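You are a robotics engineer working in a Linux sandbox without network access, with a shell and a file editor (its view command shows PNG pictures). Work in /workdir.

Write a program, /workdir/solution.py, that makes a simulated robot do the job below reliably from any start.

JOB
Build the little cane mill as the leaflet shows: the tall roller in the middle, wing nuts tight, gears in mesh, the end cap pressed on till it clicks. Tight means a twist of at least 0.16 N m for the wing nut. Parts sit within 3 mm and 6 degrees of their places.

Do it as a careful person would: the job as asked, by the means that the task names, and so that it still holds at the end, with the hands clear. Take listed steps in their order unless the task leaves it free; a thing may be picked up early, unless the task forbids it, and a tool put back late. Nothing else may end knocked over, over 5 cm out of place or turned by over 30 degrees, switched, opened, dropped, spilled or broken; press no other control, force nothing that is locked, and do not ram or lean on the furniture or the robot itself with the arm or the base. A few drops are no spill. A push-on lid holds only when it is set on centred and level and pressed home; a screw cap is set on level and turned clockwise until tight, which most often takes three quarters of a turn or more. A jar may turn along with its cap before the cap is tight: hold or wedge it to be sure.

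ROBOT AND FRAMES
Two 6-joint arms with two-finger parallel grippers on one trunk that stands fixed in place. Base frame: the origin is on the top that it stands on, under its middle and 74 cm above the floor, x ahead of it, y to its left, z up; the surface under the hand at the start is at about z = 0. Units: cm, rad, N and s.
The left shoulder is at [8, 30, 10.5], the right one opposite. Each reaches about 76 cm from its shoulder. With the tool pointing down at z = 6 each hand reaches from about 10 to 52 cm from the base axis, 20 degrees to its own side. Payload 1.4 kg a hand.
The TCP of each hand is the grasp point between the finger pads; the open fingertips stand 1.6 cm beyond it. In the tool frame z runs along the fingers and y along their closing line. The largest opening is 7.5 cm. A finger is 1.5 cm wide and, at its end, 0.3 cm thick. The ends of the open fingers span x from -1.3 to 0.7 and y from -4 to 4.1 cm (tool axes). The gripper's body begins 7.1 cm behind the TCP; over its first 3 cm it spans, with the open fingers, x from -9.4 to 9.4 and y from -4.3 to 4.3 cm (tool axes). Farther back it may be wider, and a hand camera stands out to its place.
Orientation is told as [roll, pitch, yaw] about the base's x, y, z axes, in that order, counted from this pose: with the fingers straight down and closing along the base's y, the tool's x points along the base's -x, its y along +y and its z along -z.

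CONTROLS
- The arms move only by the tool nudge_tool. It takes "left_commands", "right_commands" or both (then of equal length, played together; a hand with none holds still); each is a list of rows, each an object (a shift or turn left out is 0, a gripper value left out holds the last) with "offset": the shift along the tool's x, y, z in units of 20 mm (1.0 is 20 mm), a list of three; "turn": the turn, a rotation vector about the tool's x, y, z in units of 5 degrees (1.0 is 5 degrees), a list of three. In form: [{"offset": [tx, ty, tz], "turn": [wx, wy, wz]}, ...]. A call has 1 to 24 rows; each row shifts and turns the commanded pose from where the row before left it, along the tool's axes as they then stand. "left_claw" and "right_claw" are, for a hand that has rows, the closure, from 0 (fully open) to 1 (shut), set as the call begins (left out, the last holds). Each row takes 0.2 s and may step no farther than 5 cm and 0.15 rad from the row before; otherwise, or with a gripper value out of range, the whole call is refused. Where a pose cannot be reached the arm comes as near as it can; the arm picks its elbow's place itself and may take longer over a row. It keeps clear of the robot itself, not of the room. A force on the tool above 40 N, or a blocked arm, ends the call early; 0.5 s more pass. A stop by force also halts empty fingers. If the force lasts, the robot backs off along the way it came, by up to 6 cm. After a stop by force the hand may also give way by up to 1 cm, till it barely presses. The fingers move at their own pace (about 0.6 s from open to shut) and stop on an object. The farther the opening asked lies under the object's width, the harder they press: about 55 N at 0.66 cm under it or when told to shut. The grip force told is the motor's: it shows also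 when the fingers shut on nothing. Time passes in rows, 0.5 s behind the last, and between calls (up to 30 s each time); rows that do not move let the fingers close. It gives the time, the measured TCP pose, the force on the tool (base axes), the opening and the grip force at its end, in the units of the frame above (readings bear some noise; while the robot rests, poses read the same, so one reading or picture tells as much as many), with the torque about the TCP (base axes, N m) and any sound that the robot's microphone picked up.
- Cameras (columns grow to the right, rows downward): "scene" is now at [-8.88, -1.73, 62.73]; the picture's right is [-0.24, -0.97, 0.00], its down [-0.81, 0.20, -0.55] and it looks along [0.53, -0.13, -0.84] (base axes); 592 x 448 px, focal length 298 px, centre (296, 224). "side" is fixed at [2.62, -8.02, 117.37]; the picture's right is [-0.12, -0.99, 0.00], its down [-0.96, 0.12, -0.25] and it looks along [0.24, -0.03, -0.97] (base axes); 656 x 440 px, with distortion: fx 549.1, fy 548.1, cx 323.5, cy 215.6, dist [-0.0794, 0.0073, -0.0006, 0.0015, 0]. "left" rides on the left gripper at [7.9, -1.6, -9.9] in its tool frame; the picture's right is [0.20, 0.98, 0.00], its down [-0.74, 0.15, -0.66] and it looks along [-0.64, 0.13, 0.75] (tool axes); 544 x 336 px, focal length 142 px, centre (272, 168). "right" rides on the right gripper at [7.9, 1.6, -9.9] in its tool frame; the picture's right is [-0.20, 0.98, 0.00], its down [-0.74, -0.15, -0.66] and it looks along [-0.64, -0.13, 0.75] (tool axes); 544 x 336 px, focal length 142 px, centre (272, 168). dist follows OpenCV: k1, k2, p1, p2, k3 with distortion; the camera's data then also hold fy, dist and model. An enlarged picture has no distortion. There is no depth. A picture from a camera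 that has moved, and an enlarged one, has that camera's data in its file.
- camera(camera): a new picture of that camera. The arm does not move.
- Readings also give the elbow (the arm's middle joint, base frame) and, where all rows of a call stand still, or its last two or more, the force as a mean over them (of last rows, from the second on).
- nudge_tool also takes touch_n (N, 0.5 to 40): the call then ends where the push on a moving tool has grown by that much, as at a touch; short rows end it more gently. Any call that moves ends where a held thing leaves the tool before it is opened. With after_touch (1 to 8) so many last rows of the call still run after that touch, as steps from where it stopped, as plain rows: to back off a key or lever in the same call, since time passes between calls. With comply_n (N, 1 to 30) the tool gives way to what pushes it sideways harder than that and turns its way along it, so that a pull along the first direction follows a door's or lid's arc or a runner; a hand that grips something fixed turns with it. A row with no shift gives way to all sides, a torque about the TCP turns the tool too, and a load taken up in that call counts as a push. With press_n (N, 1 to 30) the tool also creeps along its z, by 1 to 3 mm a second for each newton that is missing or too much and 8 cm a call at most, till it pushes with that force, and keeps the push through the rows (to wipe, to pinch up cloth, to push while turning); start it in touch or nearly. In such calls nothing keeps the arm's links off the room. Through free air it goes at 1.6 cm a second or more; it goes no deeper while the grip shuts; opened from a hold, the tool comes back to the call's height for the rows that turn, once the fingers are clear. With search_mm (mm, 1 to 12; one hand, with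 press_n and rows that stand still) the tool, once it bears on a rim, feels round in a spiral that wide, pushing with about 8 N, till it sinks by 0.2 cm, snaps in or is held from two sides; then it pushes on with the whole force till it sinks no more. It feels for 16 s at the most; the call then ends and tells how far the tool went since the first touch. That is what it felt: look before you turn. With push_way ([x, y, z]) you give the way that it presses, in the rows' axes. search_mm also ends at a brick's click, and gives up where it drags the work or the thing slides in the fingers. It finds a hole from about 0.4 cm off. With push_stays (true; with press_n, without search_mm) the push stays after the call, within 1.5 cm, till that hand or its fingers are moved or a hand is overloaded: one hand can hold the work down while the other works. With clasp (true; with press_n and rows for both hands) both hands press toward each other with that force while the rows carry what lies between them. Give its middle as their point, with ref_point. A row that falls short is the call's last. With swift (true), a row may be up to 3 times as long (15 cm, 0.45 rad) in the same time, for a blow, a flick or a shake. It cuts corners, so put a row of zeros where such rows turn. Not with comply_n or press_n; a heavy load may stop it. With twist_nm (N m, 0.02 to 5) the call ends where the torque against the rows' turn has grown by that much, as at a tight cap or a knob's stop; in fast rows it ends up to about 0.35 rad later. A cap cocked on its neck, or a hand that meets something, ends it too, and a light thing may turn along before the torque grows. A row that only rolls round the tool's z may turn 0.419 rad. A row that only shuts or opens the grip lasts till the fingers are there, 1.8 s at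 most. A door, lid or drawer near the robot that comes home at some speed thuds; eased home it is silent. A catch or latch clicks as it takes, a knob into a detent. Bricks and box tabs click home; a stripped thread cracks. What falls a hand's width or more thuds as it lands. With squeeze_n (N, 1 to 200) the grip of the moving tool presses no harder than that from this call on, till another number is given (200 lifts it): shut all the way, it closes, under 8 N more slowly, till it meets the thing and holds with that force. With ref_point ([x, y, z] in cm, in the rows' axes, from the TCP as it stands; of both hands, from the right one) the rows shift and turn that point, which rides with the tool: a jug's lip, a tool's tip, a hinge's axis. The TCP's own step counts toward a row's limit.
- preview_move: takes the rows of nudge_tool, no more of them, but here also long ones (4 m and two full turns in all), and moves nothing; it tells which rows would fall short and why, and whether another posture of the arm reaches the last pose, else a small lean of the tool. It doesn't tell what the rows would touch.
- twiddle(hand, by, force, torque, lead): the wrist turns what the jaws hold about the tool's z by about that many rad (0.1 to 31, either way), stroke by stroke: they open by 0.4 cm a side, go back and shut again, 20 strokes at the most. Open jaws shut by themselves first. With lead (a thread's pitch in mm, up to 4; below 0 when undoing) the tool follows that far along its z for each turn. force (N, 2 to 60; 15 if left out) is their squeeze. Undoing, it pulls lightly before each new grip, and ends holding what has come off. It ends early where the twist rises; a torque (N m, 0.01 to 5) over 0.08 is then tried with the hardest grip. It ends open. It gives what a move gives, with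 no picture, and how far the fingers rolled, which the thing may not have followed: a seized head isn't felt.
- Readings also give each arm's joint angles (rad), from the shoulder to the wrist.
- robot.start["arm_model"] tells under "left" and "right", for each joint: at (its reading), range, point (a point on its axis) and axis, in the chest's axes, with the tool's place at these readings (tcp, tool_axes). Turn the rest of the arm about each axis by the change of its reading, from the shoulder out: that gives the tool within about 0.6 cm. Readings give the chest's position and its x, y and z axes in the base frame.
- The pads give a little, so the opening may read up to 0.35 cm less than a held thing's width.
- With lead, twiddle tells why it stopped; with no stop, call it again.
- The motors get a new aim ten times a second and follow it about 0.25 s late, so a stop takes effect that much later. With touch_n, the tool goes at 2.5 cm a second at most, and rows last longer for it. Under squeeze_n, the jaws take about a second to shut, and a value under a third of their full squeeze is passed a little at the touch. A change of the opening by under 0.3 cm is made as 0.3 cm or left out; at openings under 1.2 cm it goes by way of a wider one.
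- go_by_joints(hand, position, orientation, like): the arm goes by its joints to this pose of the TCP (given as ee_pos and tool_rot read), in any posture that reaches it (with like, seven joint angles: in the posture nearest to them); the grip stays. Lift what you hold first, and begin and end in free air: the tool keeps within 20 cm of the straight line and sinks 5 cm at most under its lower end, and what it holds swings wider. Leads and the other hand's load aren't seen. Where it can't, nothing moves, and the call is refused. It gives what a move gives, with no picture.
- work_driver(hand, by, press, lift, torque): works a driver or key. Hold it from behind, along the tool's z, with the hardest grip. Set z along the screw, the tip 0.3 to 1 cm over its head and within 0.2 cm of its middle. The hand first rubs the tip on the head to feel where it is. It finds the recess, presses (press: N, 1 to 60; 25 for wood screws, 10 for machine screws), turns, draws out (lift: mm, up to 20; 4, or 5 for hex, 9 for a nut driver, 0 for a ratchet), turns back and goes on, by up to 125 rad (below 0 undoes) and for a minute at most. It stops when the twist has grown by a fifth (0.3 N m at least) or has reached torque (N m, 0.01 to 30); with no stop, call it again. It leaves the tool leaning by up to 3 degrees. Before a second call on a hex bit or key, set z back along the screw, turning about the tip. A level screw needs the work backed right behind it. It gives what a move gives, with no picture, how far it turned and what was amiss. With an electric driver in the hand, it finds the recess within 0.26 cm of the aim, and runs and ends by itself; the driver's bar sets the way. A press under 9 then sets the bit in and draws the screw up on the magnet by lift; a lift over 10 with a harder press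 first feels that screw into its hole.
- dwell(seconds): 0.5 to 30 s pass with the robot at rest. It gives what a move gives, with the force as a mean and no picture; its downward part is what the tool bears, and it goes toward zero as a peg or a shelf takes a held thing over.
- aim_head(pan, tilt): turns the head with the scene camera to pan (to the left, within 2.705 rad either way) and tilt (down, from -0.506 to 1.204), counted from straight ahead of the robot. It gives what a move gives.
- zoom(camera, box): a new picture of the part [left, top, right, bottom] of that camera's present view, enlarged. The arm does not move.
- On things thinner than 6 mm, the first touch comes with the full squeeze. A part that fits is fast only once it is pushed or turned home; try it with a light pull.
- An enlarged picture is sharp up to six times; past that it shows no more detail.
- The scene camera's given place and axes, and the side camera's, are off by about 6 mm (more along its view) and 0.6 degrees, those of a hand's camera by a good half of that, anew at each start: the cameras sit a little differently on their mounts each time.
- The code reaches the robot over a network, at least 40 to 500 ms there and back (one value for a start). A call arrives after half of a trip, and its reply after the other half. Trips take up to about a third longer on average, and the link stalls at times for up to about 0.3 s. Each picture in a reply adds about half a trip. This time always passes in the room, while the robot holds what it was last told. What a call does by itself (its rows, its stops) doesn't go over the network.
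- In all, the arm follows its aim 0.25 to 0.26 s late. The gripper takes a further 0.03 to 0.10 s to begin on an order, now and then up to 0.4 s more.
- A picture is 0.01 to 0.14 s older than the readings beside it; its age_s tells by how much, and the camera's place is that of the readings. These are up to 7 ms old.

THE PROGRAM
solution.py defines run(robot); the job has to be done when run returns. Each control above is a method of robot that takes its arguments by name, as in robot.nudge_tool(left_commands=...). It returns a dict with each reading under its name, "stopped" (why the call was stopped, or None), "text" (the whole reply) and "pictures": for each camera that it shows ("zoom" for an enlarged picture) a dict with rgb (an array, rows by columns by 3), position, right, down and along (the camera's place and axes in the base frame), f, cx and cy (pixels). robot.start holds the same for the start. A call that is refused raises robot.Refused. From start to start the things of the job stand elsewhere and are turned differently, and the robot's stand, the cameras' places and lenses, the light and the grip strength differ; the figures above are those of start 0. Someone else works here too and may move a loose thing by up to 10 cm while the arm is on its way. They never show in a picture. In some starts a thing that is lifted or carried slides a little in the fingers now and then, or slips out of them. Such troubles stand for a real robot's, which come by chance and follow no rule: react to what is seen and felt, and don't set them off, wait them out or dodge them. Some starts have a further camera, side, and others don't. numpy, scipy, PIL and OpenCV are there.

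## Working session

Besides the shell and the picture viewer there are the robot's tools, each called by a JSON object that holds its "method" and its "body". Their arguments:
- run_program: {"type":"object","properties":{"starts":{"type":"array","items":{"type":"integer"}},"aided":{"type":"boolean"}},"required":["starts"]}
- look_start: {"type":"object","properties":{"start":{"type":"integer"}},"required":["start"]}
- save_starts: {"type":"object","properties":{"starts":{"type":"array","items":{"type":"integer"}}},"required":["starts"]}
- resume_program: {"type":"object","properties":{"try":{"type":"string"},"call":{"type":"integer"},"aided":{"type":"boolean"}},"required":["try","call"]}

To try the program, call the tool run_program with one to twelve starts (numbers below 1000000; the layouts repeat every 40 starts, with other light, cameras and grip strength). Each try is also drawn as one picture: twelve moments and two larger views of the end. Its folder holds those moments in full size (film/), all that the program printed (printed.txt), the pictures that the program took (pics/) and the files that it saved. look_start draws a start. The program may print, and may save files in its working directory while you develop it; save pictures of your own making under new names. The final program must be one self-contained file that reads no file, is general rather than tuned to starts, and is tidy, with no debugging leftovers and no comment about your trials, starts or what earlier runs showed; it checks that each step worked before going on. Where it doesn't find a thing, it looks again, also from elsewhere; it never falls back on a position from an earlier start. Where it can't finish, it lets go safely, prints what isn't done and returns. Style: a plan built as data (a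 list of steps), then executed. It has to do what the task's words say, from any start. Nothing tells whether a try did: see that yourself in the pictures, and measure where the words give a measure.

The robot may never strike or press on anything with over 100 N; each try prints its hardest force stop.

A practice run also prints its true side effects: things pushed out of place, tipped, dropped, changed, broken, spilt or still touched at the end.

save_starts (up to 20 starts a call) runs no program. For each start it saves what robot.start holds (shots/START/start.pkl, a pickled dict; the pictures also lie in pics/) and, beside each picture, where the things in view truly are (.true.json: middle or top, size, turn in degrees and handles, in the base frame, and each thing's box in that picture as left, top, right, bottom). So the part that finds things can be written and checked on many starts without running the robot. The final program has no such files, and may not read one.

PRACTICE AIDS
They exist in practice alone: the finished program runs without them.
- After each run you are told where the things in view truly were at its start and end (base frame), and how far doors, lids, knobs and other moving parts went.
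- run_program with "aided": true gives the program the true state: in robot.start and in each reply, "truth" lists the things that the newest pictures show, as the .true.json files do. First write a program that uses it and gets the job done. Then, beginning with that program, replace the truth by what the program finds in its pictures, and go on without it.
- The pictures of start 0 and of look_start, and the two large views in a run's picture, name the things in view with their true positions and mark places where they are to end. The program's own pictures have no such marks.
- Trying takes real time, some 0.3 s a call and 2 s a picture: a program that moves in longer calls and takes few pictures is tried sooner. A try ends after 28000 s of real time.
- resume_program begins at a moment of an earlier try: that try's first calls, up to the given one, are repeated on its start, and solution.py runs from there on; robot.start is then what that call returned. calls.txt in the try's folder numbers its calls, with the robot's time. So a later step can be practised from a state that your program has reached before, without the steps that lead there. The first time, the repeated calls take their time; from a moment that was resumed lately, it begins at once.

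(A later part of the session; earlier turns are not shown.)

```bash
cd /workdir && cat src/d_kit.py
```

```text
# ---------------------------------------------------------------- the kit
# The world frame has its origin under the middle of the mill's foot, on the board; x points away
# from the spout. A part's frame has its origin at the bottom of its axis and z up, as it is built in.

TABLE = -1.2
BOARD = (-12.45, 20.55, -44.0, 44.0)
SHAFTS, STUDS, HOLDERS = (-5.0, 0.0, 5.0), (-10.8, 10.8), ((14.0, 20.0), (14.0, 29.0), (14.0, 38.0))
STUD_TOP, HUB_FLATS, HEX_PLAY = 12.9, 2.1, 8 * DEG


def at_height(outline, z):
    return [(*p, z) for p in outline]


def foot_shape():
    s = Shape(0.2, COLOURED)
    s.box(-5.8, 5.8, -12.8, 12.8, 0, 1.0, False)
    s.box(-8.5, -5.6, -1.6, 1.6, 0, 1.7, False)
    corners = np.array([(-5.8, -2), (-5.8, -12.8), (5.8, -12.8), (5.8, 12.8), (-5.8, 12.8), (-5.8, 2)])
    for a, b in zip(corners, corners[1:]):
        low, high = np.minimum(a, b) - 0.2, np.maximum(a, b) + 0.2
        s.box(low[0], high[0], low[1], high[1], 0, 2.0, False)
        s.rod((*a, 2.0), (*b, 2.0), 0.2, paint=OUTLINE)
    for y in SHAFTS:
        s.drum(1.7, 1.0, 2.5, (0, y), (False, True), False, 0.12)
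        s.circle(0.92, 2.35, (0, y), (1.07, 2.5), 0.12)
    for y in STUDS:
        s.drum(1.3, 1.0, 2.5, (0, y), (False, True), False, 0.12)
        s.drum(0.39, 2.5, STUD_TOP - 0.05, (0, y), (False, False))
        s.circle(0.3, STUD_TOP, (0, y))
    return s.finish()


def board_shape():
    s, (x0, x1, y0, y1) = Shape(0.5, COLOURED), BOARD
    for inset, z in ((0.22, 0.08), (0.0, -0.28)):
        s.loop(at_height([(x0 + inset, y0 + inset), (x1 - inset, y0 + inset), (x1 - inset, y1 - inset),
                          (x0 + inset, y1 - inset)], z))
    s.step = 0.2
    for at in HOLDERS:
        s.drum(2.2, 0, 2.1, at, (False, True))
        s.circle(0.61, 2.1, at)
    for y in (-8.0, 8.0):
        s.box(12.2, 17.8, y - 0.5, y + 0.5, 0, 0.8, False)
    return s.finish()


def slab_shape(rim=None):
    """The board's body, or only a rim of that width round it."""
    s, (x0, x1, y0, y1) = Shape(), BOARD
    for box in [(x0, x0 + rim, y0, y1), (x1 - rim, x1, y0, y1), (x0, x1, y0, y0 + rim), (x0, x1, y1 - rim, y1)] \
            if rim else [BOARD]:
        s.box(*box, TABLE, -0.1, False)
    return s.finish()


def leaflet_shape():
    s, section = Shape(0.6), [(0, 0), (14.9, 25.7), (19, 0)]
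    s.block([(x, -21, z) for x, z in section], [(x, 21, z) for x, z in section], False)
    s.loop([(0, -21, 0.1), (0, 21, 0.1), (14.9, 21, 25.7), (14.9, -21, 25.7)])
    return s.finish()


def heap_shape(radius):
    s = Shape()
    s.drum(radius, 0, 6.0)
    s.drum(0.65 * radius, 6.0, 11.0)
    return s.finish()


def bush_shape():
    s = Shape(0.08, COLOURED)
    s.drum(0.78, 0, 0.2, rims=(True, False), sides=False)
    s.drum(0.89, 0.11, 1.5)
    s.drum(1.39, 1.5, 2.3)
    s.circle(0.63, 0)
    s.circle(0.77, 2.3)
    s.circle(0.63, 2.13, mouth=(0.77, 2.3))
    return s.finish()


def roller_shape(top, tip=None, flutes=0):
    s = Shape(0.12)
    for at in polygon(2.34, flutes) if flutes else ():
        s.line((*at, 2.0), (*at, 8.5))
    s.drum(0.46, 0, 0.2, rims=(True, False), sides=False)
    s.drum(0.59, 0.13, 2.0)
    s.drum(2.34, 2.0, 8.5)
    s.drum(0.59, 8.5, 9.5)
    s.drum(0.54, 9.5, top - 0.15, rims=(False, False))
    s.drum(0.39, top - 0.2, top, rims=(False, True), sides=False)
    if tip:
        s.drum(0.29, top, tip)
    return s.finish()


def shaft_shape(top):
    """The six-sided upper end of a roller."""
    s = Shape(0.06)
    s.prism(polygon(0.577, 6), 9.5, top - 0.17, False)
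    for corner in polygon(0.577, 6):
        s.line((*corner, 9.6), (*corner, top - 0.17))
    s.loop(at_height(polygon(0.577, 6), top - 0.17))
    s.loop(at_height(polygon(0.41, 6), top))
    return s.finish()


def spacer_shape():
    s = Shape(0.1)
    s.drum(0.9, 0, 7.5)
    for z, depth in ((0, 0.15), (7.5, -0.15)):
        s.circle(0.44, z + depth, mouth=(0.6, z), step=0.05)
    return s.finish()


def bridge_shape():
    s = Shape(0.2, COLOURED)
    s.box(-2.3, 2.3, -12.5, 12.5, 0, 1.0)
    for y in SHAFTS + STUDS:
        s.circle(0.61 if y in SHAFTS else 0.4, 1.0, (0, y), step=0.1)
    return s.finish()


def nut_shape():
    s = Shape(0.06, COLOURED)
    s.drum(0.9, 0, 1.1)
    s.circle(0.42, 1.1)
    s.circle(0.42, 0)
    wing = [(0.7, 0.15), (1.35, 0.4), (2.08, 1.2), (2.07, 1.92), (1.59, 2.1), (0.67, 1.06)]
    for k in (1, -1):
        s.block([(k * x, -0.17, z) for x, z in wing], [(k * x, 0.17, z) for x, z in wing])
    return s.finish()


def gear_shape():
    s = Shape(0.1)
    s.drum(2.1, 0, 1.2, rims=(False, False), sides=False)
    s.drum(1.19, 1.2, 2.37, rims=(False, True))
    tooth = [(2.05, -0.275), (2.5, -0.235), (2.85, -0.085), (2.85, 0.085), (2.5, 0.235), (2.05, 0.275)]
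    for k in range(12):
        low, high = (apply(spin(k * 30 * DEG), at_height(tooth, z)) for z in (0, 1.2))
        s.block(low, high, False)
        for i in range(5):
            s.line(low[i], low[i + 1])
            s.line(high[i], high[i + 1])
        s.line(low[2], high[2])
        s.line(low[3], high[3])
        s.line(high[5], apply(spin(30 * DEG), high[0]))
    s.step = 0.04
    s.loop(at_height(polygon(0.612, 6), 2.4))
    s.loop(at_height(polygon(0.612, 6), 0))
    return s.finish()


def crank_shape():
    s = Shape(0.15, COLOURED)
    s.box(0.9, 13.9, -0.75, 0.75, 0.4, 1.2)
    s.drum(1.1, 1.2, 6.5, (13.3, 0))
    s.drum(0.78, 6.5, 7.0, (13.3, 0), (False, True), False)
    s.step = 0.07
    s.drum(1.2, 0, 1.6)
    s.loop(at_height(polygon(0.612, 6, 30 * DEG), 1.6))
    return s.finish()


def cap_shape():
    s = Shape(0.07, COLOURED)
    s.drum(1.1, 0, 1.21)
    s.drum(0.79, 1.2, 1.5, rims=(False, True), sides=False)
    s.circle(0.43, 0)
    return s.finish()


def plain_shape(*drums):
    s = Shape(0.3)
    for r, z0, z1 in drums:
        s.drum(r, z0, z1)
    return s.finish()


@dataclass
class Hold:
    """Where a part may be gripped: a point, the width there and the closing lines' headings (degrees)."""
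    point: tuple
    width: float
    headings: tuple = (0,)
    cost: float = 0.0


@dataclass(eq=False)
class Kind:
    """A kind of part. It looks the same after 1/turns of a turn round its axis (24: it is round).
    It may be found at these tilts or as it rests after a lay: let go at one tilt, it comes to a second, rolled by a third angle."""
    name: str
    count: int
    colour: str
    shape: Shape
    turns: int
    holds: list
    tilts: tuple
    lays: tuple = ((0, 0),)
    solid: Shape = None
    pattern: Shape = None
    weight: float = 0.0
    centre: tuple = (0, 0, 0.5)

    def __post_init__(self):
        self.solid, self.pattern = self.solid or self.shape, self.pattern or self.shape
        self.middle = self.shape.centre
        skin = np.vstack([self.solid.samples[:, :3]] + [self._skin(rod) for rod in self.solid.rods])
        self.skin = skin[np.unique(np.round(skin / 0.35), axis=0, return_index=True)[1]]

    def other_turns(self):
        """Turns round its axis that make it look different, the least first."""
        twelfths = sorted(range(-5, 7), key=abs) if self.turns < 24 else [0]
        return [k * math.pi / 6 / self.turns for k in twelfths]

    @staticmethod
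    def _skin(rod):
        rings = np.linspace(0, rod[6], max(2, round(rod[6] / 0.7)))
        return np.array([(*(rod[:2] + p), rod[2] + z) for z in rings for p in polygon(rod[7], round(6 + 6 * rod[7]))])


def along_axis(width, heights, cost=0.0):
    return [Hold((0, 0, z), width, cost=cost) for z in heights]


def roller_kind(name, count, top, tip, shaft_holds):
    holds = [Hold((0, 0, z), 4.65, cost=0.15 * abs(z - 5.4)) for z in (4.2, 5.4, 6.6, 7.7)]
    return Kind(name, count, "steel", roller_shape(top, tip), 24, holds + along_axis(1.1, shaft_holds, 3.5),
                (0, 90, 101, 80), ((90, 90),), pattern=roller_shape(top, tip, 12), weight=4.7, centre=(0, 0, 5.4))


SHAKY = 6.0
BUSH = Kind("bush", 3, "bronze", bush_shape(), 24, along_axis(2.8, [1.9]) + along_axis(1.8, [0.6], 0.3), (0, 180, 72, 90, 35),
            ((0, 0), (15, 0), (72, 72), (88, 72), (102, 72), (180, 180)))
SIDE_ROLLER = roller_kind("side roller", 2, 11.8, None, [10.6])
KING_ROLLER = roller_kind("king roller", 1, 14.2, 15.1, [10.8, 12.4])
SPACER = Kind("spacer", 2, "grey", spacer_shape(), 24, along_axis(1.8, [3.8, 5.0, 6.2]), (0, 90), ((0, 0), (90, 90)))
BRIDGE = Kind("bridge", 1, "red", bridge_shape(), 2,
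              [Hold((0, y, 0.5), 4.6, cost=0.15 * abs(y)) for y in (-4, -2.5, -1, 1, 2.5, 4)], (0,), weight=3.0)
NUT = Kind("wing nut", 2, "bronze", nut_shape(), 2,
           [Hold((0, 0, 0.7), 1.8, (90,)), Hold((0, 0, 1.55), 4.15, (0,), 0.6), Hold((0, 0, 1.55), 4.05, (-16, 16), SHAKY),
            Hold((1.6, 0, 1.5), 0.35, (90, 270), 0.5)],
           (0, 25, 48, 90, 125, 180), ((0, 0), (15, 0), (28, 0), (40, 0), (90, 90, 19), (90, 90, -19), (85, 90),
                                       (100, 90), (125, 125), (155, 125), (48, 48, 90), (75, 48, 90)))
GEAR = Kind("gear", 3, "black", gear_shape(), 6, [Hold((0, 0, 2.0), 2.35, (30,)), Hold((0, 0, 0.6), 5.6, (15, 45), SHAKY)],
            (0, 16, 180, 145), ((0, 0), *((*lay, roll) for lay in ((25, 0), (50, 0), (90, 90)) for roll in (15, -15))),
            solid=plain_shape((2.85, 0, 1.2), (1.2, 1.2, 2.4)))
CRANK = Kind("crank", 1, "red", crank_shape(), 1,
             [Hold((x, 0, 0.8), 1.5, (90, 270), 0.25 * (x - 2.2)) for x in (2.2, 3.0, 4.2, 6.0)]
             + [Hold((13.3, 0, z), 2.2, (0, 180), SHAKY) for z in (4.0, 5.5)],
             (0,), ((0, 0), (12, 0), (12, 0, 180), (90, 90), (90, 90, 180)))
CAP = Kind("end cap", 1, "yellow", cap_shape(), 24, along_axis(2.2, [0.5, 0.9]), (0, 180, 90, 45),
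           ((0, 0), (20, 0), (90, 90), (78, 90), (102, 90), (180, 180)))
KINDS = [BRIDGE, CRANK, GEAR, BUSH, NUT, CAP, KING_ROLLER, SIDE_ROLLER, SPACER]

FOOT_SHAPE, BOARD_SHAPE, LEAFLET_SHAPE = foot_shape(), board_shape(), leaflet_shape()
SLAB_SHAPE, RIM_SHAPE = slab_shape(), slab_shape(0.45)
SHAFT_SHAPES = {SIDE_ROLLER.name: shaft_shape(11.8), KING_ROLLER.name: shaft_shape(14.2)}


def ground(pts):
    """The height of the foot's tray, the board or the table under points."""
    x0, x1, y0, y1 = BOARD
    x, y = pts[..., 0], pts[..., 1]
    return np.where((x > x0) & (x < x1) & (y > y0) & (y < y1), 1.0 * ((abs(x) < 5.8) & (abs(y) < 12.8)), TABLE)


def ground_distance(pts):
    x0, x1, y0, y1 = BOARD
    x, y, z = pts[..., 0], pts[..., 1], pts[..., 2]
    beyond = np.maximum(np.maximum(x0 - x, x - x1), np.maximum(y0 - y, y - y1))
    to_board = np.where(beyond > 0, np.hypot(beyond, np.maximum(z, 0)), z)
    return np.minimum(to_board, z - TABLE)


def resting(kind, R, xy):
    """The pose of a part with that orientation and its middle over xy, let down on the board or table."""
    T = pose(np.array([xy[0], xy[1], 0.0]) - R @ kind.middle, R)
    skin = apply(T, kind.skin)
    return shifted(T, Z * (ground(skin) - skin[:, 2]).max())
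```

```bash
cd /workdir && cat src/e_arm.py src/f_world.py
```

```text
# ---------------------------------------------------------------- the hands' and arms' bodies

OPEN = 7.5
FINGERTIP = np.array([0.0, 0.0, 1.6])
CAMERA_BOX = {"left": (8.25, -1.7, -10.3), "right": (8.25, 1.7, -10.3)}
PARKED = {"left": [(1.9, -0.1, 1.75, 0.95, 0, 0), (1.0, -0.5, 1.2, 1.2, 0, 0)],
          "right": [(-2.35, 0.2, 1.55, 0.9, 0, 0), (-1.2, -0.5, 1.2, 1.2, 0, 0)]}


def finger_thickness(z):
    return float(np.interp(z, [-4.5, -2.0, 0.0, 1.6], [2.4, 1.4, 0.7, 0.3]))


def finger_shape(sign):
    """A finger in the tool's frame, with its pad at y = 0."""
    s = Shape(0.3)
    for outline in ([(0.65, 1.6), (-0.7, 1.6), (-4.5, -2.4), (-4.5, -6.3), (0.9, -6.3)],
                    [(-4.5, -2.4), (-9.5, -4.5), (-9.5, -6.3), (-4.5, -6.3)]):
        s.block([(x, 0, z) for x, z in outline], [(x, sign * finger_thickness(z), z) for x, z in outline], False)
    return s.finish()


def open_fingers_shape():
    """The outline that the hand's camera sees of its open fingers, in the tool's frame."""
    s = Shape(0.08)
    corners = np.array([(0.577, 2.304, -4.942), (0.564, 0.761, -1.227), (0.537, 0.278, 1.574), (0.468, 0.021, 1.553),
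                        (-0.708, -0.018, 1.37), (-3.763, 0.129, -2.051)]) + Y * OPEN / 2
    for (a, b), sign in itertools.product(zip(corners, corners[1:]), (1, -1)):
        s.line(a * (1, sign, 1), b * (1, sign, 1))
    return s.finish()


def palm_shape():
    s = Shape(0.3)
    s.box(-9.6, 1.0, -4.4, 4.4, -8.3, -5.3, False)
    s.drum(3.1, -19.0, -8.3, (-HAND_OFFSET, 0))
    return s.finish()


FINGER_SHAPES, PALM_SHAPE = {sign: finger_shape(sign) for sign in (1, -1)}, palm_shape()


def hand_covers(T, opening):
    fingers = [(shape, T @ pose(Y * sign * opening / 2)) for sign, shape in FINGER_SHAPES.items()]
    return fingers + [(PALM_SHAPE, T)]


@lru_cache(maxsize=None)
def hand_balls(side, opening):
    """Balls (x, y, z, radius) that fill a hand, in the tool's frame."""
    balls = []
    for z in (1.42, 1.0, 0.55, 0.05, -0.5, -1.15, -1.9, -2.75, -3.7, -4.7):
        r = finger_thickness(z) / 2
        back = np.interp(z, [-4.5, -2.4, 1.6], [-9.5, -4.5, -0.7]) + 1.1 * r
        for x in np.linspace(back, 0.7 - 0.8 * r, min(6, round((0.7 - back) / 0.45))):
            balls += [(x, sign * (opening / 2 + r), z, r) for sign in (1, -1)]
    balls += [(x, y, -7.0, 2.0) for x in np.linspace(-8.2, -0.4, 5) for y in (-3.1, -1.0, 1.0, 3.1)]
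    balls += [(-HAND_OFFSET, 0, z, 3.5) for z in (-10, -13, -16)] + [(-8, 0, -9.5, 2.0)]
    balls += [(*p, 1.2) for p in np.linspace((-0.5, 0, -11.5), CAMERA_BOX[side], 7)[:-1]]
    return np.array(balls + [(*CAMERA_BOX[side], 2.2)])


def link_ends(points, axes):
    """The thick parts of an arm as (from, to, radius)."""
    base, shoulder, elbow, bend, wrist = (points[..., i, :] for i in range(5))
    motor = wrist - 7.0 * axes[..., 4, :]
    return [(base - 8 * Z, shoulder, 4.5), (shoulder, elbow, 4.2), (elbow, bend, 4.2), (bend, motor, 3.8),
            (wrist, motor, 3.3)]


def line_distance(pts, a, b):
    off, along = pts - a, b - a
    share = np.clip((off * along).sum(-1) / (along * along).sum(-1), 0, 1)
    return np.linalg.norm(off - share[..., None] * along, axis=-1)


def body_clearance(side, points, axes, T, opening):
    """For postures of an arm in the base frame, how far its hand keeps from that arm, the foot plates and the parked arm."""
    finger = np.array([(-0.1, -0.2, 0.1, 1.8), (-3.7, 1.3, -2.7, 1.2), (-0.2, 1.4, -5.7, 2.1), (-6.5, 1.0, -6.5, 2.8)])
    balls = np.vstack([finger + (0, opening / 2, 0, 0), (-7.2, 1.6, -8.3, 3.5), (-1.7, 1.2, -8.3, 3.7)])
    balls = np.vstack([balls, balls * (1, -1, 1, 1), (*CAMERA_BOX[side][:2], -11.0, 2.0)])
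    pts = balls[:, :3] @ T[:, :3, :3].transpose(0, 2, 1) + T[:, None, :3, 3]
    other = "left" if side == "right" else "right"
    shoulder, elbow, parked = points[:, 1:2], points[:, 2:3], chain(other, PARKED[other][0])[0][1:3]
    gaps = [np.linalg.norm(np.maximum(abs(pts - base + 6 * Z) - (1.3, 7.9, 0), 0), axis=-1) - 2.3 for base in ARM_BASE.values()]
    gaps = np.min(gaps + [line_distance(pts, shoulder, elbow) - 4.1, line_distance(pts, *parked) - 5.2], 0) - balls[:, 3]
    wrist = np.stack([points[:, 3], points[:, 4], points[:, 4] - 7.0 * axes[:, 4]], 1)
    return np.hstack([gaps, np.linalg.norm(pts[:, -1:] - shoulder, axis=-1) - 7.4, line_distance(wrist, *parked) - 9.0]).min(1)


# ---------------------------------------------------------------- an arm: its errors and its moves

ERROR_SIZES = np.r_[[0.7] * 3, [0.8 * DEG] * 3, [2.0 * DEG] * 6, [0.3] * 3, [0.3 * DEG] * 3, [0.5 * DEG] * 3]
STIFFNESS = np.array([300.0, 350.0, 220.0, 17.0, 10.0, 10.0])


class Trouble(Exception):
    """A step went otherwise than planned."""


class Link:
    """The robot, with its latest readings and the number of clicks that it has heard."""

    def __init__(self, robot):
        self.robot, self.last, self.clicks = robot, robot.start, 0

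    def call(self, name, **arguments):
        try:
            reply = getattr(self.robot, name)(**arguments)
        except self.robot.Refused as refusal:
            raise Trouble(f"{name} was refused: {refusal}") from refusal
        if "left_ee_pos" in reply:
            self.last = reply
        self.clicks += bool(re.search(r"heard:.*(snap|click)", reply["text"]))
        return reply


@dataclass(eq=False)
class Sight:
    """By a view taken at the readings q, the camera was at C; cov is the doubt of that, as a twist round `about`."""
    view: View
    q: np.ndarray
    C: np.ndarray
    about: np.ndarray
    cov: np.ndarray
    score: float


def rows_through(poses):
    steps = [inv(A) @ B for A, B in zip(poses, poses[1:])]
    return [{"offset": (D[:3, 3] / 2).tolist(), "turn": (rotvec(D) / (5 * DEG)).tolist()} for D in steps]


class Arm:
    """One arm. Its methods take true poses in the world; the readings differ from those by
    errors of its stand, joints and camera mount, which it learns from pictures of the mill."""

    def __init__(self, link, side):
        self.link, self.side = link, side
        self.stand, self.bias = np.eye(4), np.eye(4)
        self.first_mount, self.mount_doubt = inv(self.read()) @ camera_pose(link.robot.start["pictures"][side]), 1.0
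        self.errors, self.caution = np.zeros(len(ERROR_SIZES)), 0.0
        self.held, self.in_hand, self.held_width, self.sent = None, None, 0.0, self.read()

    # ---- where it is

    def read(self):
        return read_pose(self.link.last, self.side)

    @property
    def q(self):
        return joints_for(self.side, self.read())[0]

    @property
    def opening(self):
        return float(self.link.last[self.side + "_grip_width"])

    @property
    def base(self):
        e = self.errors
        return self.bias @ self.stand @ shifted(turned(np.eye(4), e[3:6], ARM_BASE[self.side]), e[:3])

    @property
    def mount(self):
        return pose(self.mount_doubt * self.errors[12:15], rot(self.errors[15:18])) @ self.first_mount

    def _slack(self, q):
        """By how much the true joint angles exceed the readings: offsets, and sag under the arm's weight."""
        lean = np.sin(np.cumsum(q[..., 1:4], -1) - [0, FOREARM_BEND, FOREARM_BEND])
        load = np.cumsum((lean * [1.0, 0.6, 0.2])[..., ::-1], -1)[..., ::-1]
        slack = np.broadcast_to(self.errors[6:12], q.shape).copy()
        slack[..., 1:4] += load * self.errors[18:21]
        return slack

    def chain(self, q):
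        points, axes, T = chain(self.side, q + self._slack(q))
        base = self.base
        return apply(base, points), axes @ base[:3, :3].T, base @ T

    def tool_at(self, q):
        return self.chain(np.asarray(q, float))[2]

    @property
    def tool(self):
        return self.tool_at(self.q)

    def joints(self, T):
        """The readings at which the tool has these poses, and how far inside the limits they lie."""
        true, room = joints_for(self.side, inv(self.base) @ T)
        q = true - self._slack(true - self._slack(true))
        room = np.minimum(room, np.minimum(q - JOINT_LOW, JOINT_HIGH - q).min(-1))
        return q, np.minimum(room, q[..., 2] - FOREARM_BEND - 0.25)

    def room(self, q, opening):
        """How far the hand keeps from the robot itself: truly, and by the readings, which the robot's own guard goes by."""
        (points, axes, T), back = self.chain(q), inv(self.stand)
        truly = body_clearance(self.side, apply(back, points), axes @ back[:3, :3].T, back @ T, opening) - 0.25
        return np.minimum(truly, body_clearance(self.side, *chain(self.side, q), opening)) - self.caution

    def droop(self, q):
        """The torque (N m) with which the held part's weight tries to pivot it between the pads."""
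        if not self.held:
            return np.zeros(len(q))
        lever = apply(self.in_hand, self.held.kind.centre) / 100
        return abs(self.tool_at(q)[:, 2, :3] @ cross(lever, Y)) * self.held.kind.weight

    def covers(self, whole=True):
        """The arm, or only what its own camera may see of it, as things that hide others in a picture."""
        points, axes, T = self.chain(self.q)
        links = Shape()
        for a, b, r in link_ends(points, axes)[:None if whole else 2]:
            along = 0.8 * r * unit(b - a)
            links.rod(a - along, b + along, r + 0.8)
        if whole:
            box = apply(T, CAMERA_BOX[self.side])
            links.rod(apply(T, (-1, 0, -11.5)), box, 1.0)
            links.rod(box - 1.6 * T[:3, 2], box + 1.6 * T[:3, 2], 1.8)
        return [(links.finish(), np.eye(4))] + hand_covers(T, self.opening)

    def seen_at(self, T):
        """Take in where the tool truly is; this holds for the poses near by."""
        self.bias = T @ inv(self.tool) @ self.bias

    def camera_at(self, q):
        return self.tool_at(q) @ self.mount

    def learn(self, sights):
        """Fit the errors to some sights. Returns how far each then disagrees, in units of its doubt."""
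        qs, seen, abouts = (np.array([getattr(sight, name) for sight in sights]) for name in ("q", "C", "about"))
        floor = np.diag([0.06] * 3 + [0.12 * DEG] * 3) ** 2
        whiten, unseen = np.linalg.inv(np.linalg.cholesky([sight.cov + floor for sight in sights])), np.linalg.inv(seen)

        def misfits(x):
            self.errors = x * ERROR_SIZES
            D = self.camera_at(qs) @ unseen
            shift = np.einsum("nij,nj->ni", D[:, :3, :3], abouts) + D[:, :3, 3] - abouts
            return np.einsum("nij,nj->ni", whiten, np.hstack([shift, Rotation.from_matrix(D[:, :3, :3]).as_rotvec()]))

        def softened(x):
            each = misfits(x)
            return np.r_[(each / (1 + (each ** 2).mean(1, keepdims=True) / 4) ** 0.25).ravel(), x]

        return np.sqrt((misfits(optimize.least_squares(softened, self.errors / ERROR_SIZES, max_nfev=15).x) ** 2).mean(1))

    # ---- moving

    def aim(self, q, force=0.0):
        """The poses to command for these readings. The joints give way under the held part's weight,
        and under the force with which it is to press down."""
        points, axes, T = chain(self.side, q)
        if not self.held:
            return T
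        centre = T[..., :3, :] @ np.r_[apply(self.in_hand, self.held.kind.centre), 1.0]
        torques = (cross((centre[..., None, :] - points) / 100, Z * (force - self.held.kind.weight)) * axes).sum(-1)
        return chain(self.side, q - torques / STIFFNESS)[2]

    def send(self, rows, opening=None, **options):
        """Play rows; returns the last reply. Ends at the first call that is stopped."""
        if opening is not None:
            options[self.side + "_claw"] = float(np.clip(1 - opening / OPEN, 0, 1))
        for first in range(0, len(rows), 24):
            reply = self.link.call("nudge_tool", **{self.side + "_commands": rows[first:first + 24]}, **options)
            if "robot's body" in reply["text"]:
                self.caution += 0.3
                raise Trouble(f"the {self.side} hand came too near its own arm")
            if reply["stopped"]:
                break
        return reply

    def play(self, poses, opening=None, **options):
        """Command these poses, going on from the last one commanded."""
        rows, self.sent = rows_through([self.sent, *poses]), poses[-1]
        reply = self.send(rows, opening, **options)
        if reply["stopped"]:
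            self.sent = self.aim(self.q)
        return reply

    def follow(self, path, pace=1.0):
        """Go along a path of joint readings, slower near its ends and corners."""
        self.sent, poses = self.aim(path[0]), []
        for a, b in zip(path, path[1:]):
            T = chain(self.side, np.linspace(a, b, 41))[2]
            turn = Rotation.from_matrix(T[:-1, :3, :3].transpose(0, 2, 1) @ T[1:, :3, :3]).magnitude()
            effort = np.maximum(np.linalg.norm(np.diff(T[:, :3, 3], axis=0), axis=1) / 4.2, turn / 0.14)
            done = np.r_[0, np.cumsum(effort / pace + 1e-9)]
            count = math.ceil(done[-1] + 1.0)
            speed = np.minimum(np.minimum(np.arange(count) + 1, np.arange(count, 0, -1)) / 2, 1)
            shares = np.interp(np.cumsum(speed) / speed.sum() * done[-1], done, np.linspace(0, 1, 41))
            poses += list(self.aim(a + np.outer(shares, b - a)))
        reply = self.play(poses)
        if reply["stopped"] or gap(self.read(), chain(self.side, path[-1])[2])[0] > 2.5:
            raise Trouble(f"the {self.side} arm fell short of its way ({reply['stopped']})")

    def reach(self, *targets, force=0.0, step=1.5, **options):
        """Command straight lines through true poses. What the hand touches holds it back like a spring."""
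        poses, A, pushed = [], self.tool, self.sent
        for B in targets:
            far, turn = np.maximum(gap(A, B), gap(pushed, self.aim(self.joints(B)[0], force)))
            shares = np.linspace(0, 1, max(1, math.ceil(max(far / step, turn / 0.11))) + 1)[1:]
            line = self.aim(self.joints(np.array([blend(A, B, s) for s in shares]))[0], force)
            lag = pushed @ inv(self.aim(self.joints(A)[0], force))
            poses += [blend(lag @ T, T, s) for T, s in zip(line, shares)]
            A, pushed = B, poses[-1]
        return self.play(poses, **options)

    def glide(self, *targets, **options):
        """Go through true poses in free air, making up for what the hand is off by now."""
        self.sent = self.aim(self.q)
        return self.reach(*targets, **options)

    def settle(self, T, within=0.06, tries=3):
        """Correct the pose till the readings agree with T."""
        for _ in range(tries):
            far, turn = gap(self.tool, T)
            if far < within and turn < 5 * within * DEG + 0.2 * DEG:
                return
            self.glide(T)

    def sweep(self, poses, opening, **options):
        """Set the fingers, and once they are there go through true poses, one to a row."""
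        self.sent = self.aim(self.q)
        return self.play([self.sent] * 3 + list(self.aim(self.joints(np.array(poses))[0])), opening, **options)

    def set_opening(self, opening, **options):
        return self.send([{}], opening, **options)


# ---------------------------------------------------------------- what stands where, and room to move

FAR = 3.0


@dataclass(eq=False)
class Part:
    """A part at T. Once it is built in it has a seat, and may be known by a finer shape than its kind's.
    Misses are the hands and tool poses with which it has been gripped in vain; home is where it was last taken from."""
    kind: Kind
    T: np.ndarray
    seat: np.ndarray = None
    detail: Shape = None
    misses: tuple = ()
    home: np.ndarray = None
    tight: bool = False

    @property
    def middle(self):
        return apply(self.T, self.kind.middle)

    @property
    def tilt(self):
        return angle_between(self.T[:3, 2], Z)


class World:
    def __init__(self):
        self.parts, self.lost, self.leads, self.arms, self.mill = [], [], [], {}, np.eye(4)
        self.board, self.stand = (BOARD_SHAPE, np.eye(4)), []
        self.bystanders = [self.board]

    def add(self, part):
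        """Take in a part that has been seen. If it lies on the cloth, the cloth is flat there."""
        self.parts.append(part)
        for i, (shape, T) in enumerate(self.bystanders[2:], 2):
            radius = np.linalg.norm((part.middle - T[:3, 3])[:2]) - 4.0
            if radius < shape.half[0] - 2.0:
                self.bystanders[i] = (heap_shape(max(radius, 2.0)), T)

    def lose(self, part):
        self.parts.remove(part)
        self.lost.append(part)

    def with_parts(self, parts):
        other = copy.copy(self)
        other.parts = parts
        return other

    def move_mill(self, T):
        for part in self.seated():
            part.T, part.seat = T @ inv(self.mill) @ part.T, T @ inv(self.mill) @ part.seat
        self.mill = T

    def seated(self, *kinds):
        return [p for p in self.parts if p.seat is not None and (not kinds or p.kind in kinds)]

    def seated_at(self, seat, *kinds):
        return min(self.seated(*kinds), key=lambda p: np.linalg.norm(p.seat[:2, 3] - seat[:2, 3]))

    def loose(self, kind=None):
        return [p for p in self.parts if p.seat is None and (kind is None or p.kind is kind)]

    def missing(self, kinds=KINDS):
        return [kind for kind in kinds if sum(p.kind is kind for p in self.parts) < kind.count]

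    def is_open(self, seat, kind, parts):
        """Whether none of these parts stands over the seat of a part of that kind."""
        over = [(p.kind.solid, p.T) for p in parts if p.T[2, 3] > seat[2, 3] + 0.1 and p.kind is not kind]
        return self.distance_to(seat[:3, 3] + np.outer(np.arange(0, 18, 0.5), Z), over).min() > 0.3

    def open_leads(self, kinds):
        """Where the pictures have hinted at a missing part, the likeliest first."""
        leads = []
        for _, part in sorted(self.leads, key=lambda lead: -lead[0]):
            if part.kind in self.missing(kinds) and all(np.linalg.norm(part.middle - p.middle) > 1.5 for p in self.parts + leads):
                leads.append(part)
        return leads

    def set_stand(self, T):
        """Place the robot, whose own base frame has the pose T."""
        trunk = Shape()
        trunk.rod((0, 0, 0), (0, 0, 10), 6.0)
        trunk.rod((0, 0, 8), (-10, 0, 70), 4.0)
        for shoulder in ARM_BASE.values():
            trunk.rod(shoulder * (1, 1, 0), shoulder + 4 * Z, 4.5)
        self.stand = [(trunk.finish(), T)]
        for arm in self.arms.values():
            arm.stand = T

    def solids(self, without=(), fixtures=True):
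        """Everything but the arms, as (shape, pose) pairs."""
        held = [arm.held for arm in self.arms.values()]
        parts = [(p.kind.solid, p.T) for p in self.parts if p not in without and p not in held]
        return parts + [(FOOT_SHAPE, self.mill)] + self.bystanders if fixtures else parts

    def covers(self, without=()):
        return self.solids(without) + [(SLAB_SHAPE, np.eye(4))]

    def distance(self, pts, solids, reach=FAR):
        return np.minimum(ground_distance(pts), self.distance_to(pts, solids, reach))

    @staticmethod
    def distance_to(pts, solids, reach=FAR):
        """How far points (n, 3) lie from the solids; true up to `reach` (a number, or one for each)."""
        best = np.full(len(pts), 99.0)
        if not len(pts):
            return best
        low, high, most = pts.min(0), pts.max(0), np.max(reach)
        reach = np.broadcast_to(reach, len(pts))
        for shape, T in solids:
            centre, half = apply(T, shape.centre), np.abs(T[:3, :3]) @ shape.half
            if (centre + half + most < low).any() or (centre - half - most > high).any():
                continue
            near = np.flatnonzero(pts[:, 2] < centre[2] + half[2] + reach)
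            for axis in (1, 0):
                near = near[abs(pts[near, axis] - centre[axis]) < half[axis] + reach[near]]
            for some in np.array_split(near, len(near) // 20000 + 1) if len(near) else ():
                best[some] = np.minimum(best[some], shape.distance(apply(inv(T), pts[some])))
        return best

    def clearance(self, T, balls, solids, reach=FAR):
        """For each pose (n, 4, 4) of a set of balls, the least gap between them and the solids."""
        pts = balls[:, :3] @ T[:, :3, :3].transpose(0, 2, 1) + T[:, None, :3, 3]
        radii = np.tile(balls[:, 3], len(T))
        gaps = self.distance(pts.reshape(-1, 3), solids, radii + reach) - radii
        return np.minimum(gaps.reshape(len(T), len(balls)).min(1, initial=reach), reach)

    def arm_clearance(self, arm, q, opening, without=(), load=None, reach=FAR):
        """For readings (n, 6), the least gap round the arm, its hand and the balls that it carries."""
        points, axes, T = arm.chain(q)
        solids = self.solids(without) + self.stand
        balls = hand_balls(arm.side, round(opening, 1))
        gaps = self.clearance(T, balls if load is None else np.vstack([balls, load]), solids, reach)
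        for (a, b, r), count in zip(link_ends(points, axes)[2:], (5, 3, 3)):
            pts = np.linspace(a, b, count).reshape(-1, 3)
            gaps = np.minimum(gaps, self.distance(pts, solids, r + reach).reshape(count, len(q)).min(0) - r)
        return np.minimum(gaps, arm.room(q, opening))

    @staticmethod
    def load_of(arm):
        """Balls round the part that an arm holds, in the tool's frame."""
        skin = apply(arm.in_hand, arm.held.kind.skin[::2]) if arm.held else np.zeros((0, 3))
        return np.column_stack([skin, np.full(len(skin), 0.1)])

    def find_path(self, arm, goal):
        """Joint readings from where the arm is to the goal, clear of everything."""
        start, opening, load, rng = arm.q, arm.opening, self.load_of(arm), np.random.default_rng(1)
        ends = np.array([start, goal])
        end_gaps, end_places = self.arm_clearance(arm, ends, opening, load=load), arm.tool_at(ends)[:, :3, 3]
        most_droop = max(0.11, arm.droop(ends).max() + 0.02)

        def length(path):
            return float(np.linalg.norm(np.diff(path, axis=0) * [45, 45, 35, 20, 18, 8], axis=1).sum())

        def room_to_spare(q):
            away = np.linalg.norm(arm.tool_at(q)[:, None, :3, 3] - end_places, axis=-1)
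            needed = np.minimum((end_gaps - 0.2 * abs(end_gaps) - 0.1 + growth * away).min(1), margin)
            return np.minimum(self.arm_clearance(arm, q, opening, load=load) - needed, most_droop - arm.droop(q))

        def free(a, b):
            q = np.linspace(a, b, math.ceil(length([a, b])) + 2)
            return room_to_spare(q[len(q) // 8::len(q) // 4 + 1]).min() > 0 and room_to_spare(q).min() > 0

        def onward(path, spread):
            """Steps up or aside from the end of a path, those that gain the most room first."""
            q, T = path[-1], arm.tool_at(path[-1])
            lifted, room = arm.joints(np.array([shifted(T, Z * height) for height in (2.5, 5, 8, 12)]))
            lifts = rng.uniform(0, 1 + 3 * spread, (24, 1)) * [0, -0.5, -0.2, 0.1, 0, 0]
            vias = np.clip(q + lifts + rng.normal(0, spread, (24, 6)), JOINT_LOW + 0.1, JOINT_HIGH - 0.1)
            vias = np.vstack([lifted[room > 0.03], vias[vias[:, 2] > 0.6]])
            gains = 25 * self.arm_clearance(arm, vias, opening, load=load) + 10 * spread * arm.tool_at(vias)[:, 2, 3].clip(0, 35)
            return [(length(path + [via]) - gain, path + [via]) for via, gain in zip(vias, gains)]

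        def grown(paths, spread):
            some = paths[:1] + paths[1:][-6::2] + [paths[i] for i in rng.integers(0, len(paths), len(paths) // 10)]
            longer = sorted((pair for path in some for pair in onward(path, spread)), key=lambda pair: pair[0])
            return list(itertools.islice((path for _, path in longer[:40] if free(*path[-2:])), 6))

        def straightened(path):
            for i in range(1, len(path) - 1):
                if free(path[i - 1], path[i + 1]):
                    return straightened(path[:i] + path[i + 1:])
            return path

        for growth, margin, rounds in ((0.3, 2.2, 1), (0.12, 1.5, 1), (0.04, 0.8, 3)):
            firsts, lasts = [[start]], [[goal]]
            for spread in (None, *(0.04, 0.15, 0.3, 0.45) * rounds):
                known = len(firsts), len(lasts)
                if spread:
                    firsts, lasts = firsts + grown(firsts, spread), lasts + grown(lasts, spread)
                pairs = [(a, b) for i, a in enumerate(firsts) for j, b in enumerate(lasts)
                         if not spread or i >= known[0] or j >= known[1]]
                for a, b in sorted(pairs, key=lambda ab: length(ab[0] + ab[1][::-1]))[:200]:
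                    if free(a[-1], b[-1]):
                        return straightened(a + b[::-1])
        raise Trouble(f"no free way for the {arm.side} arm")
```

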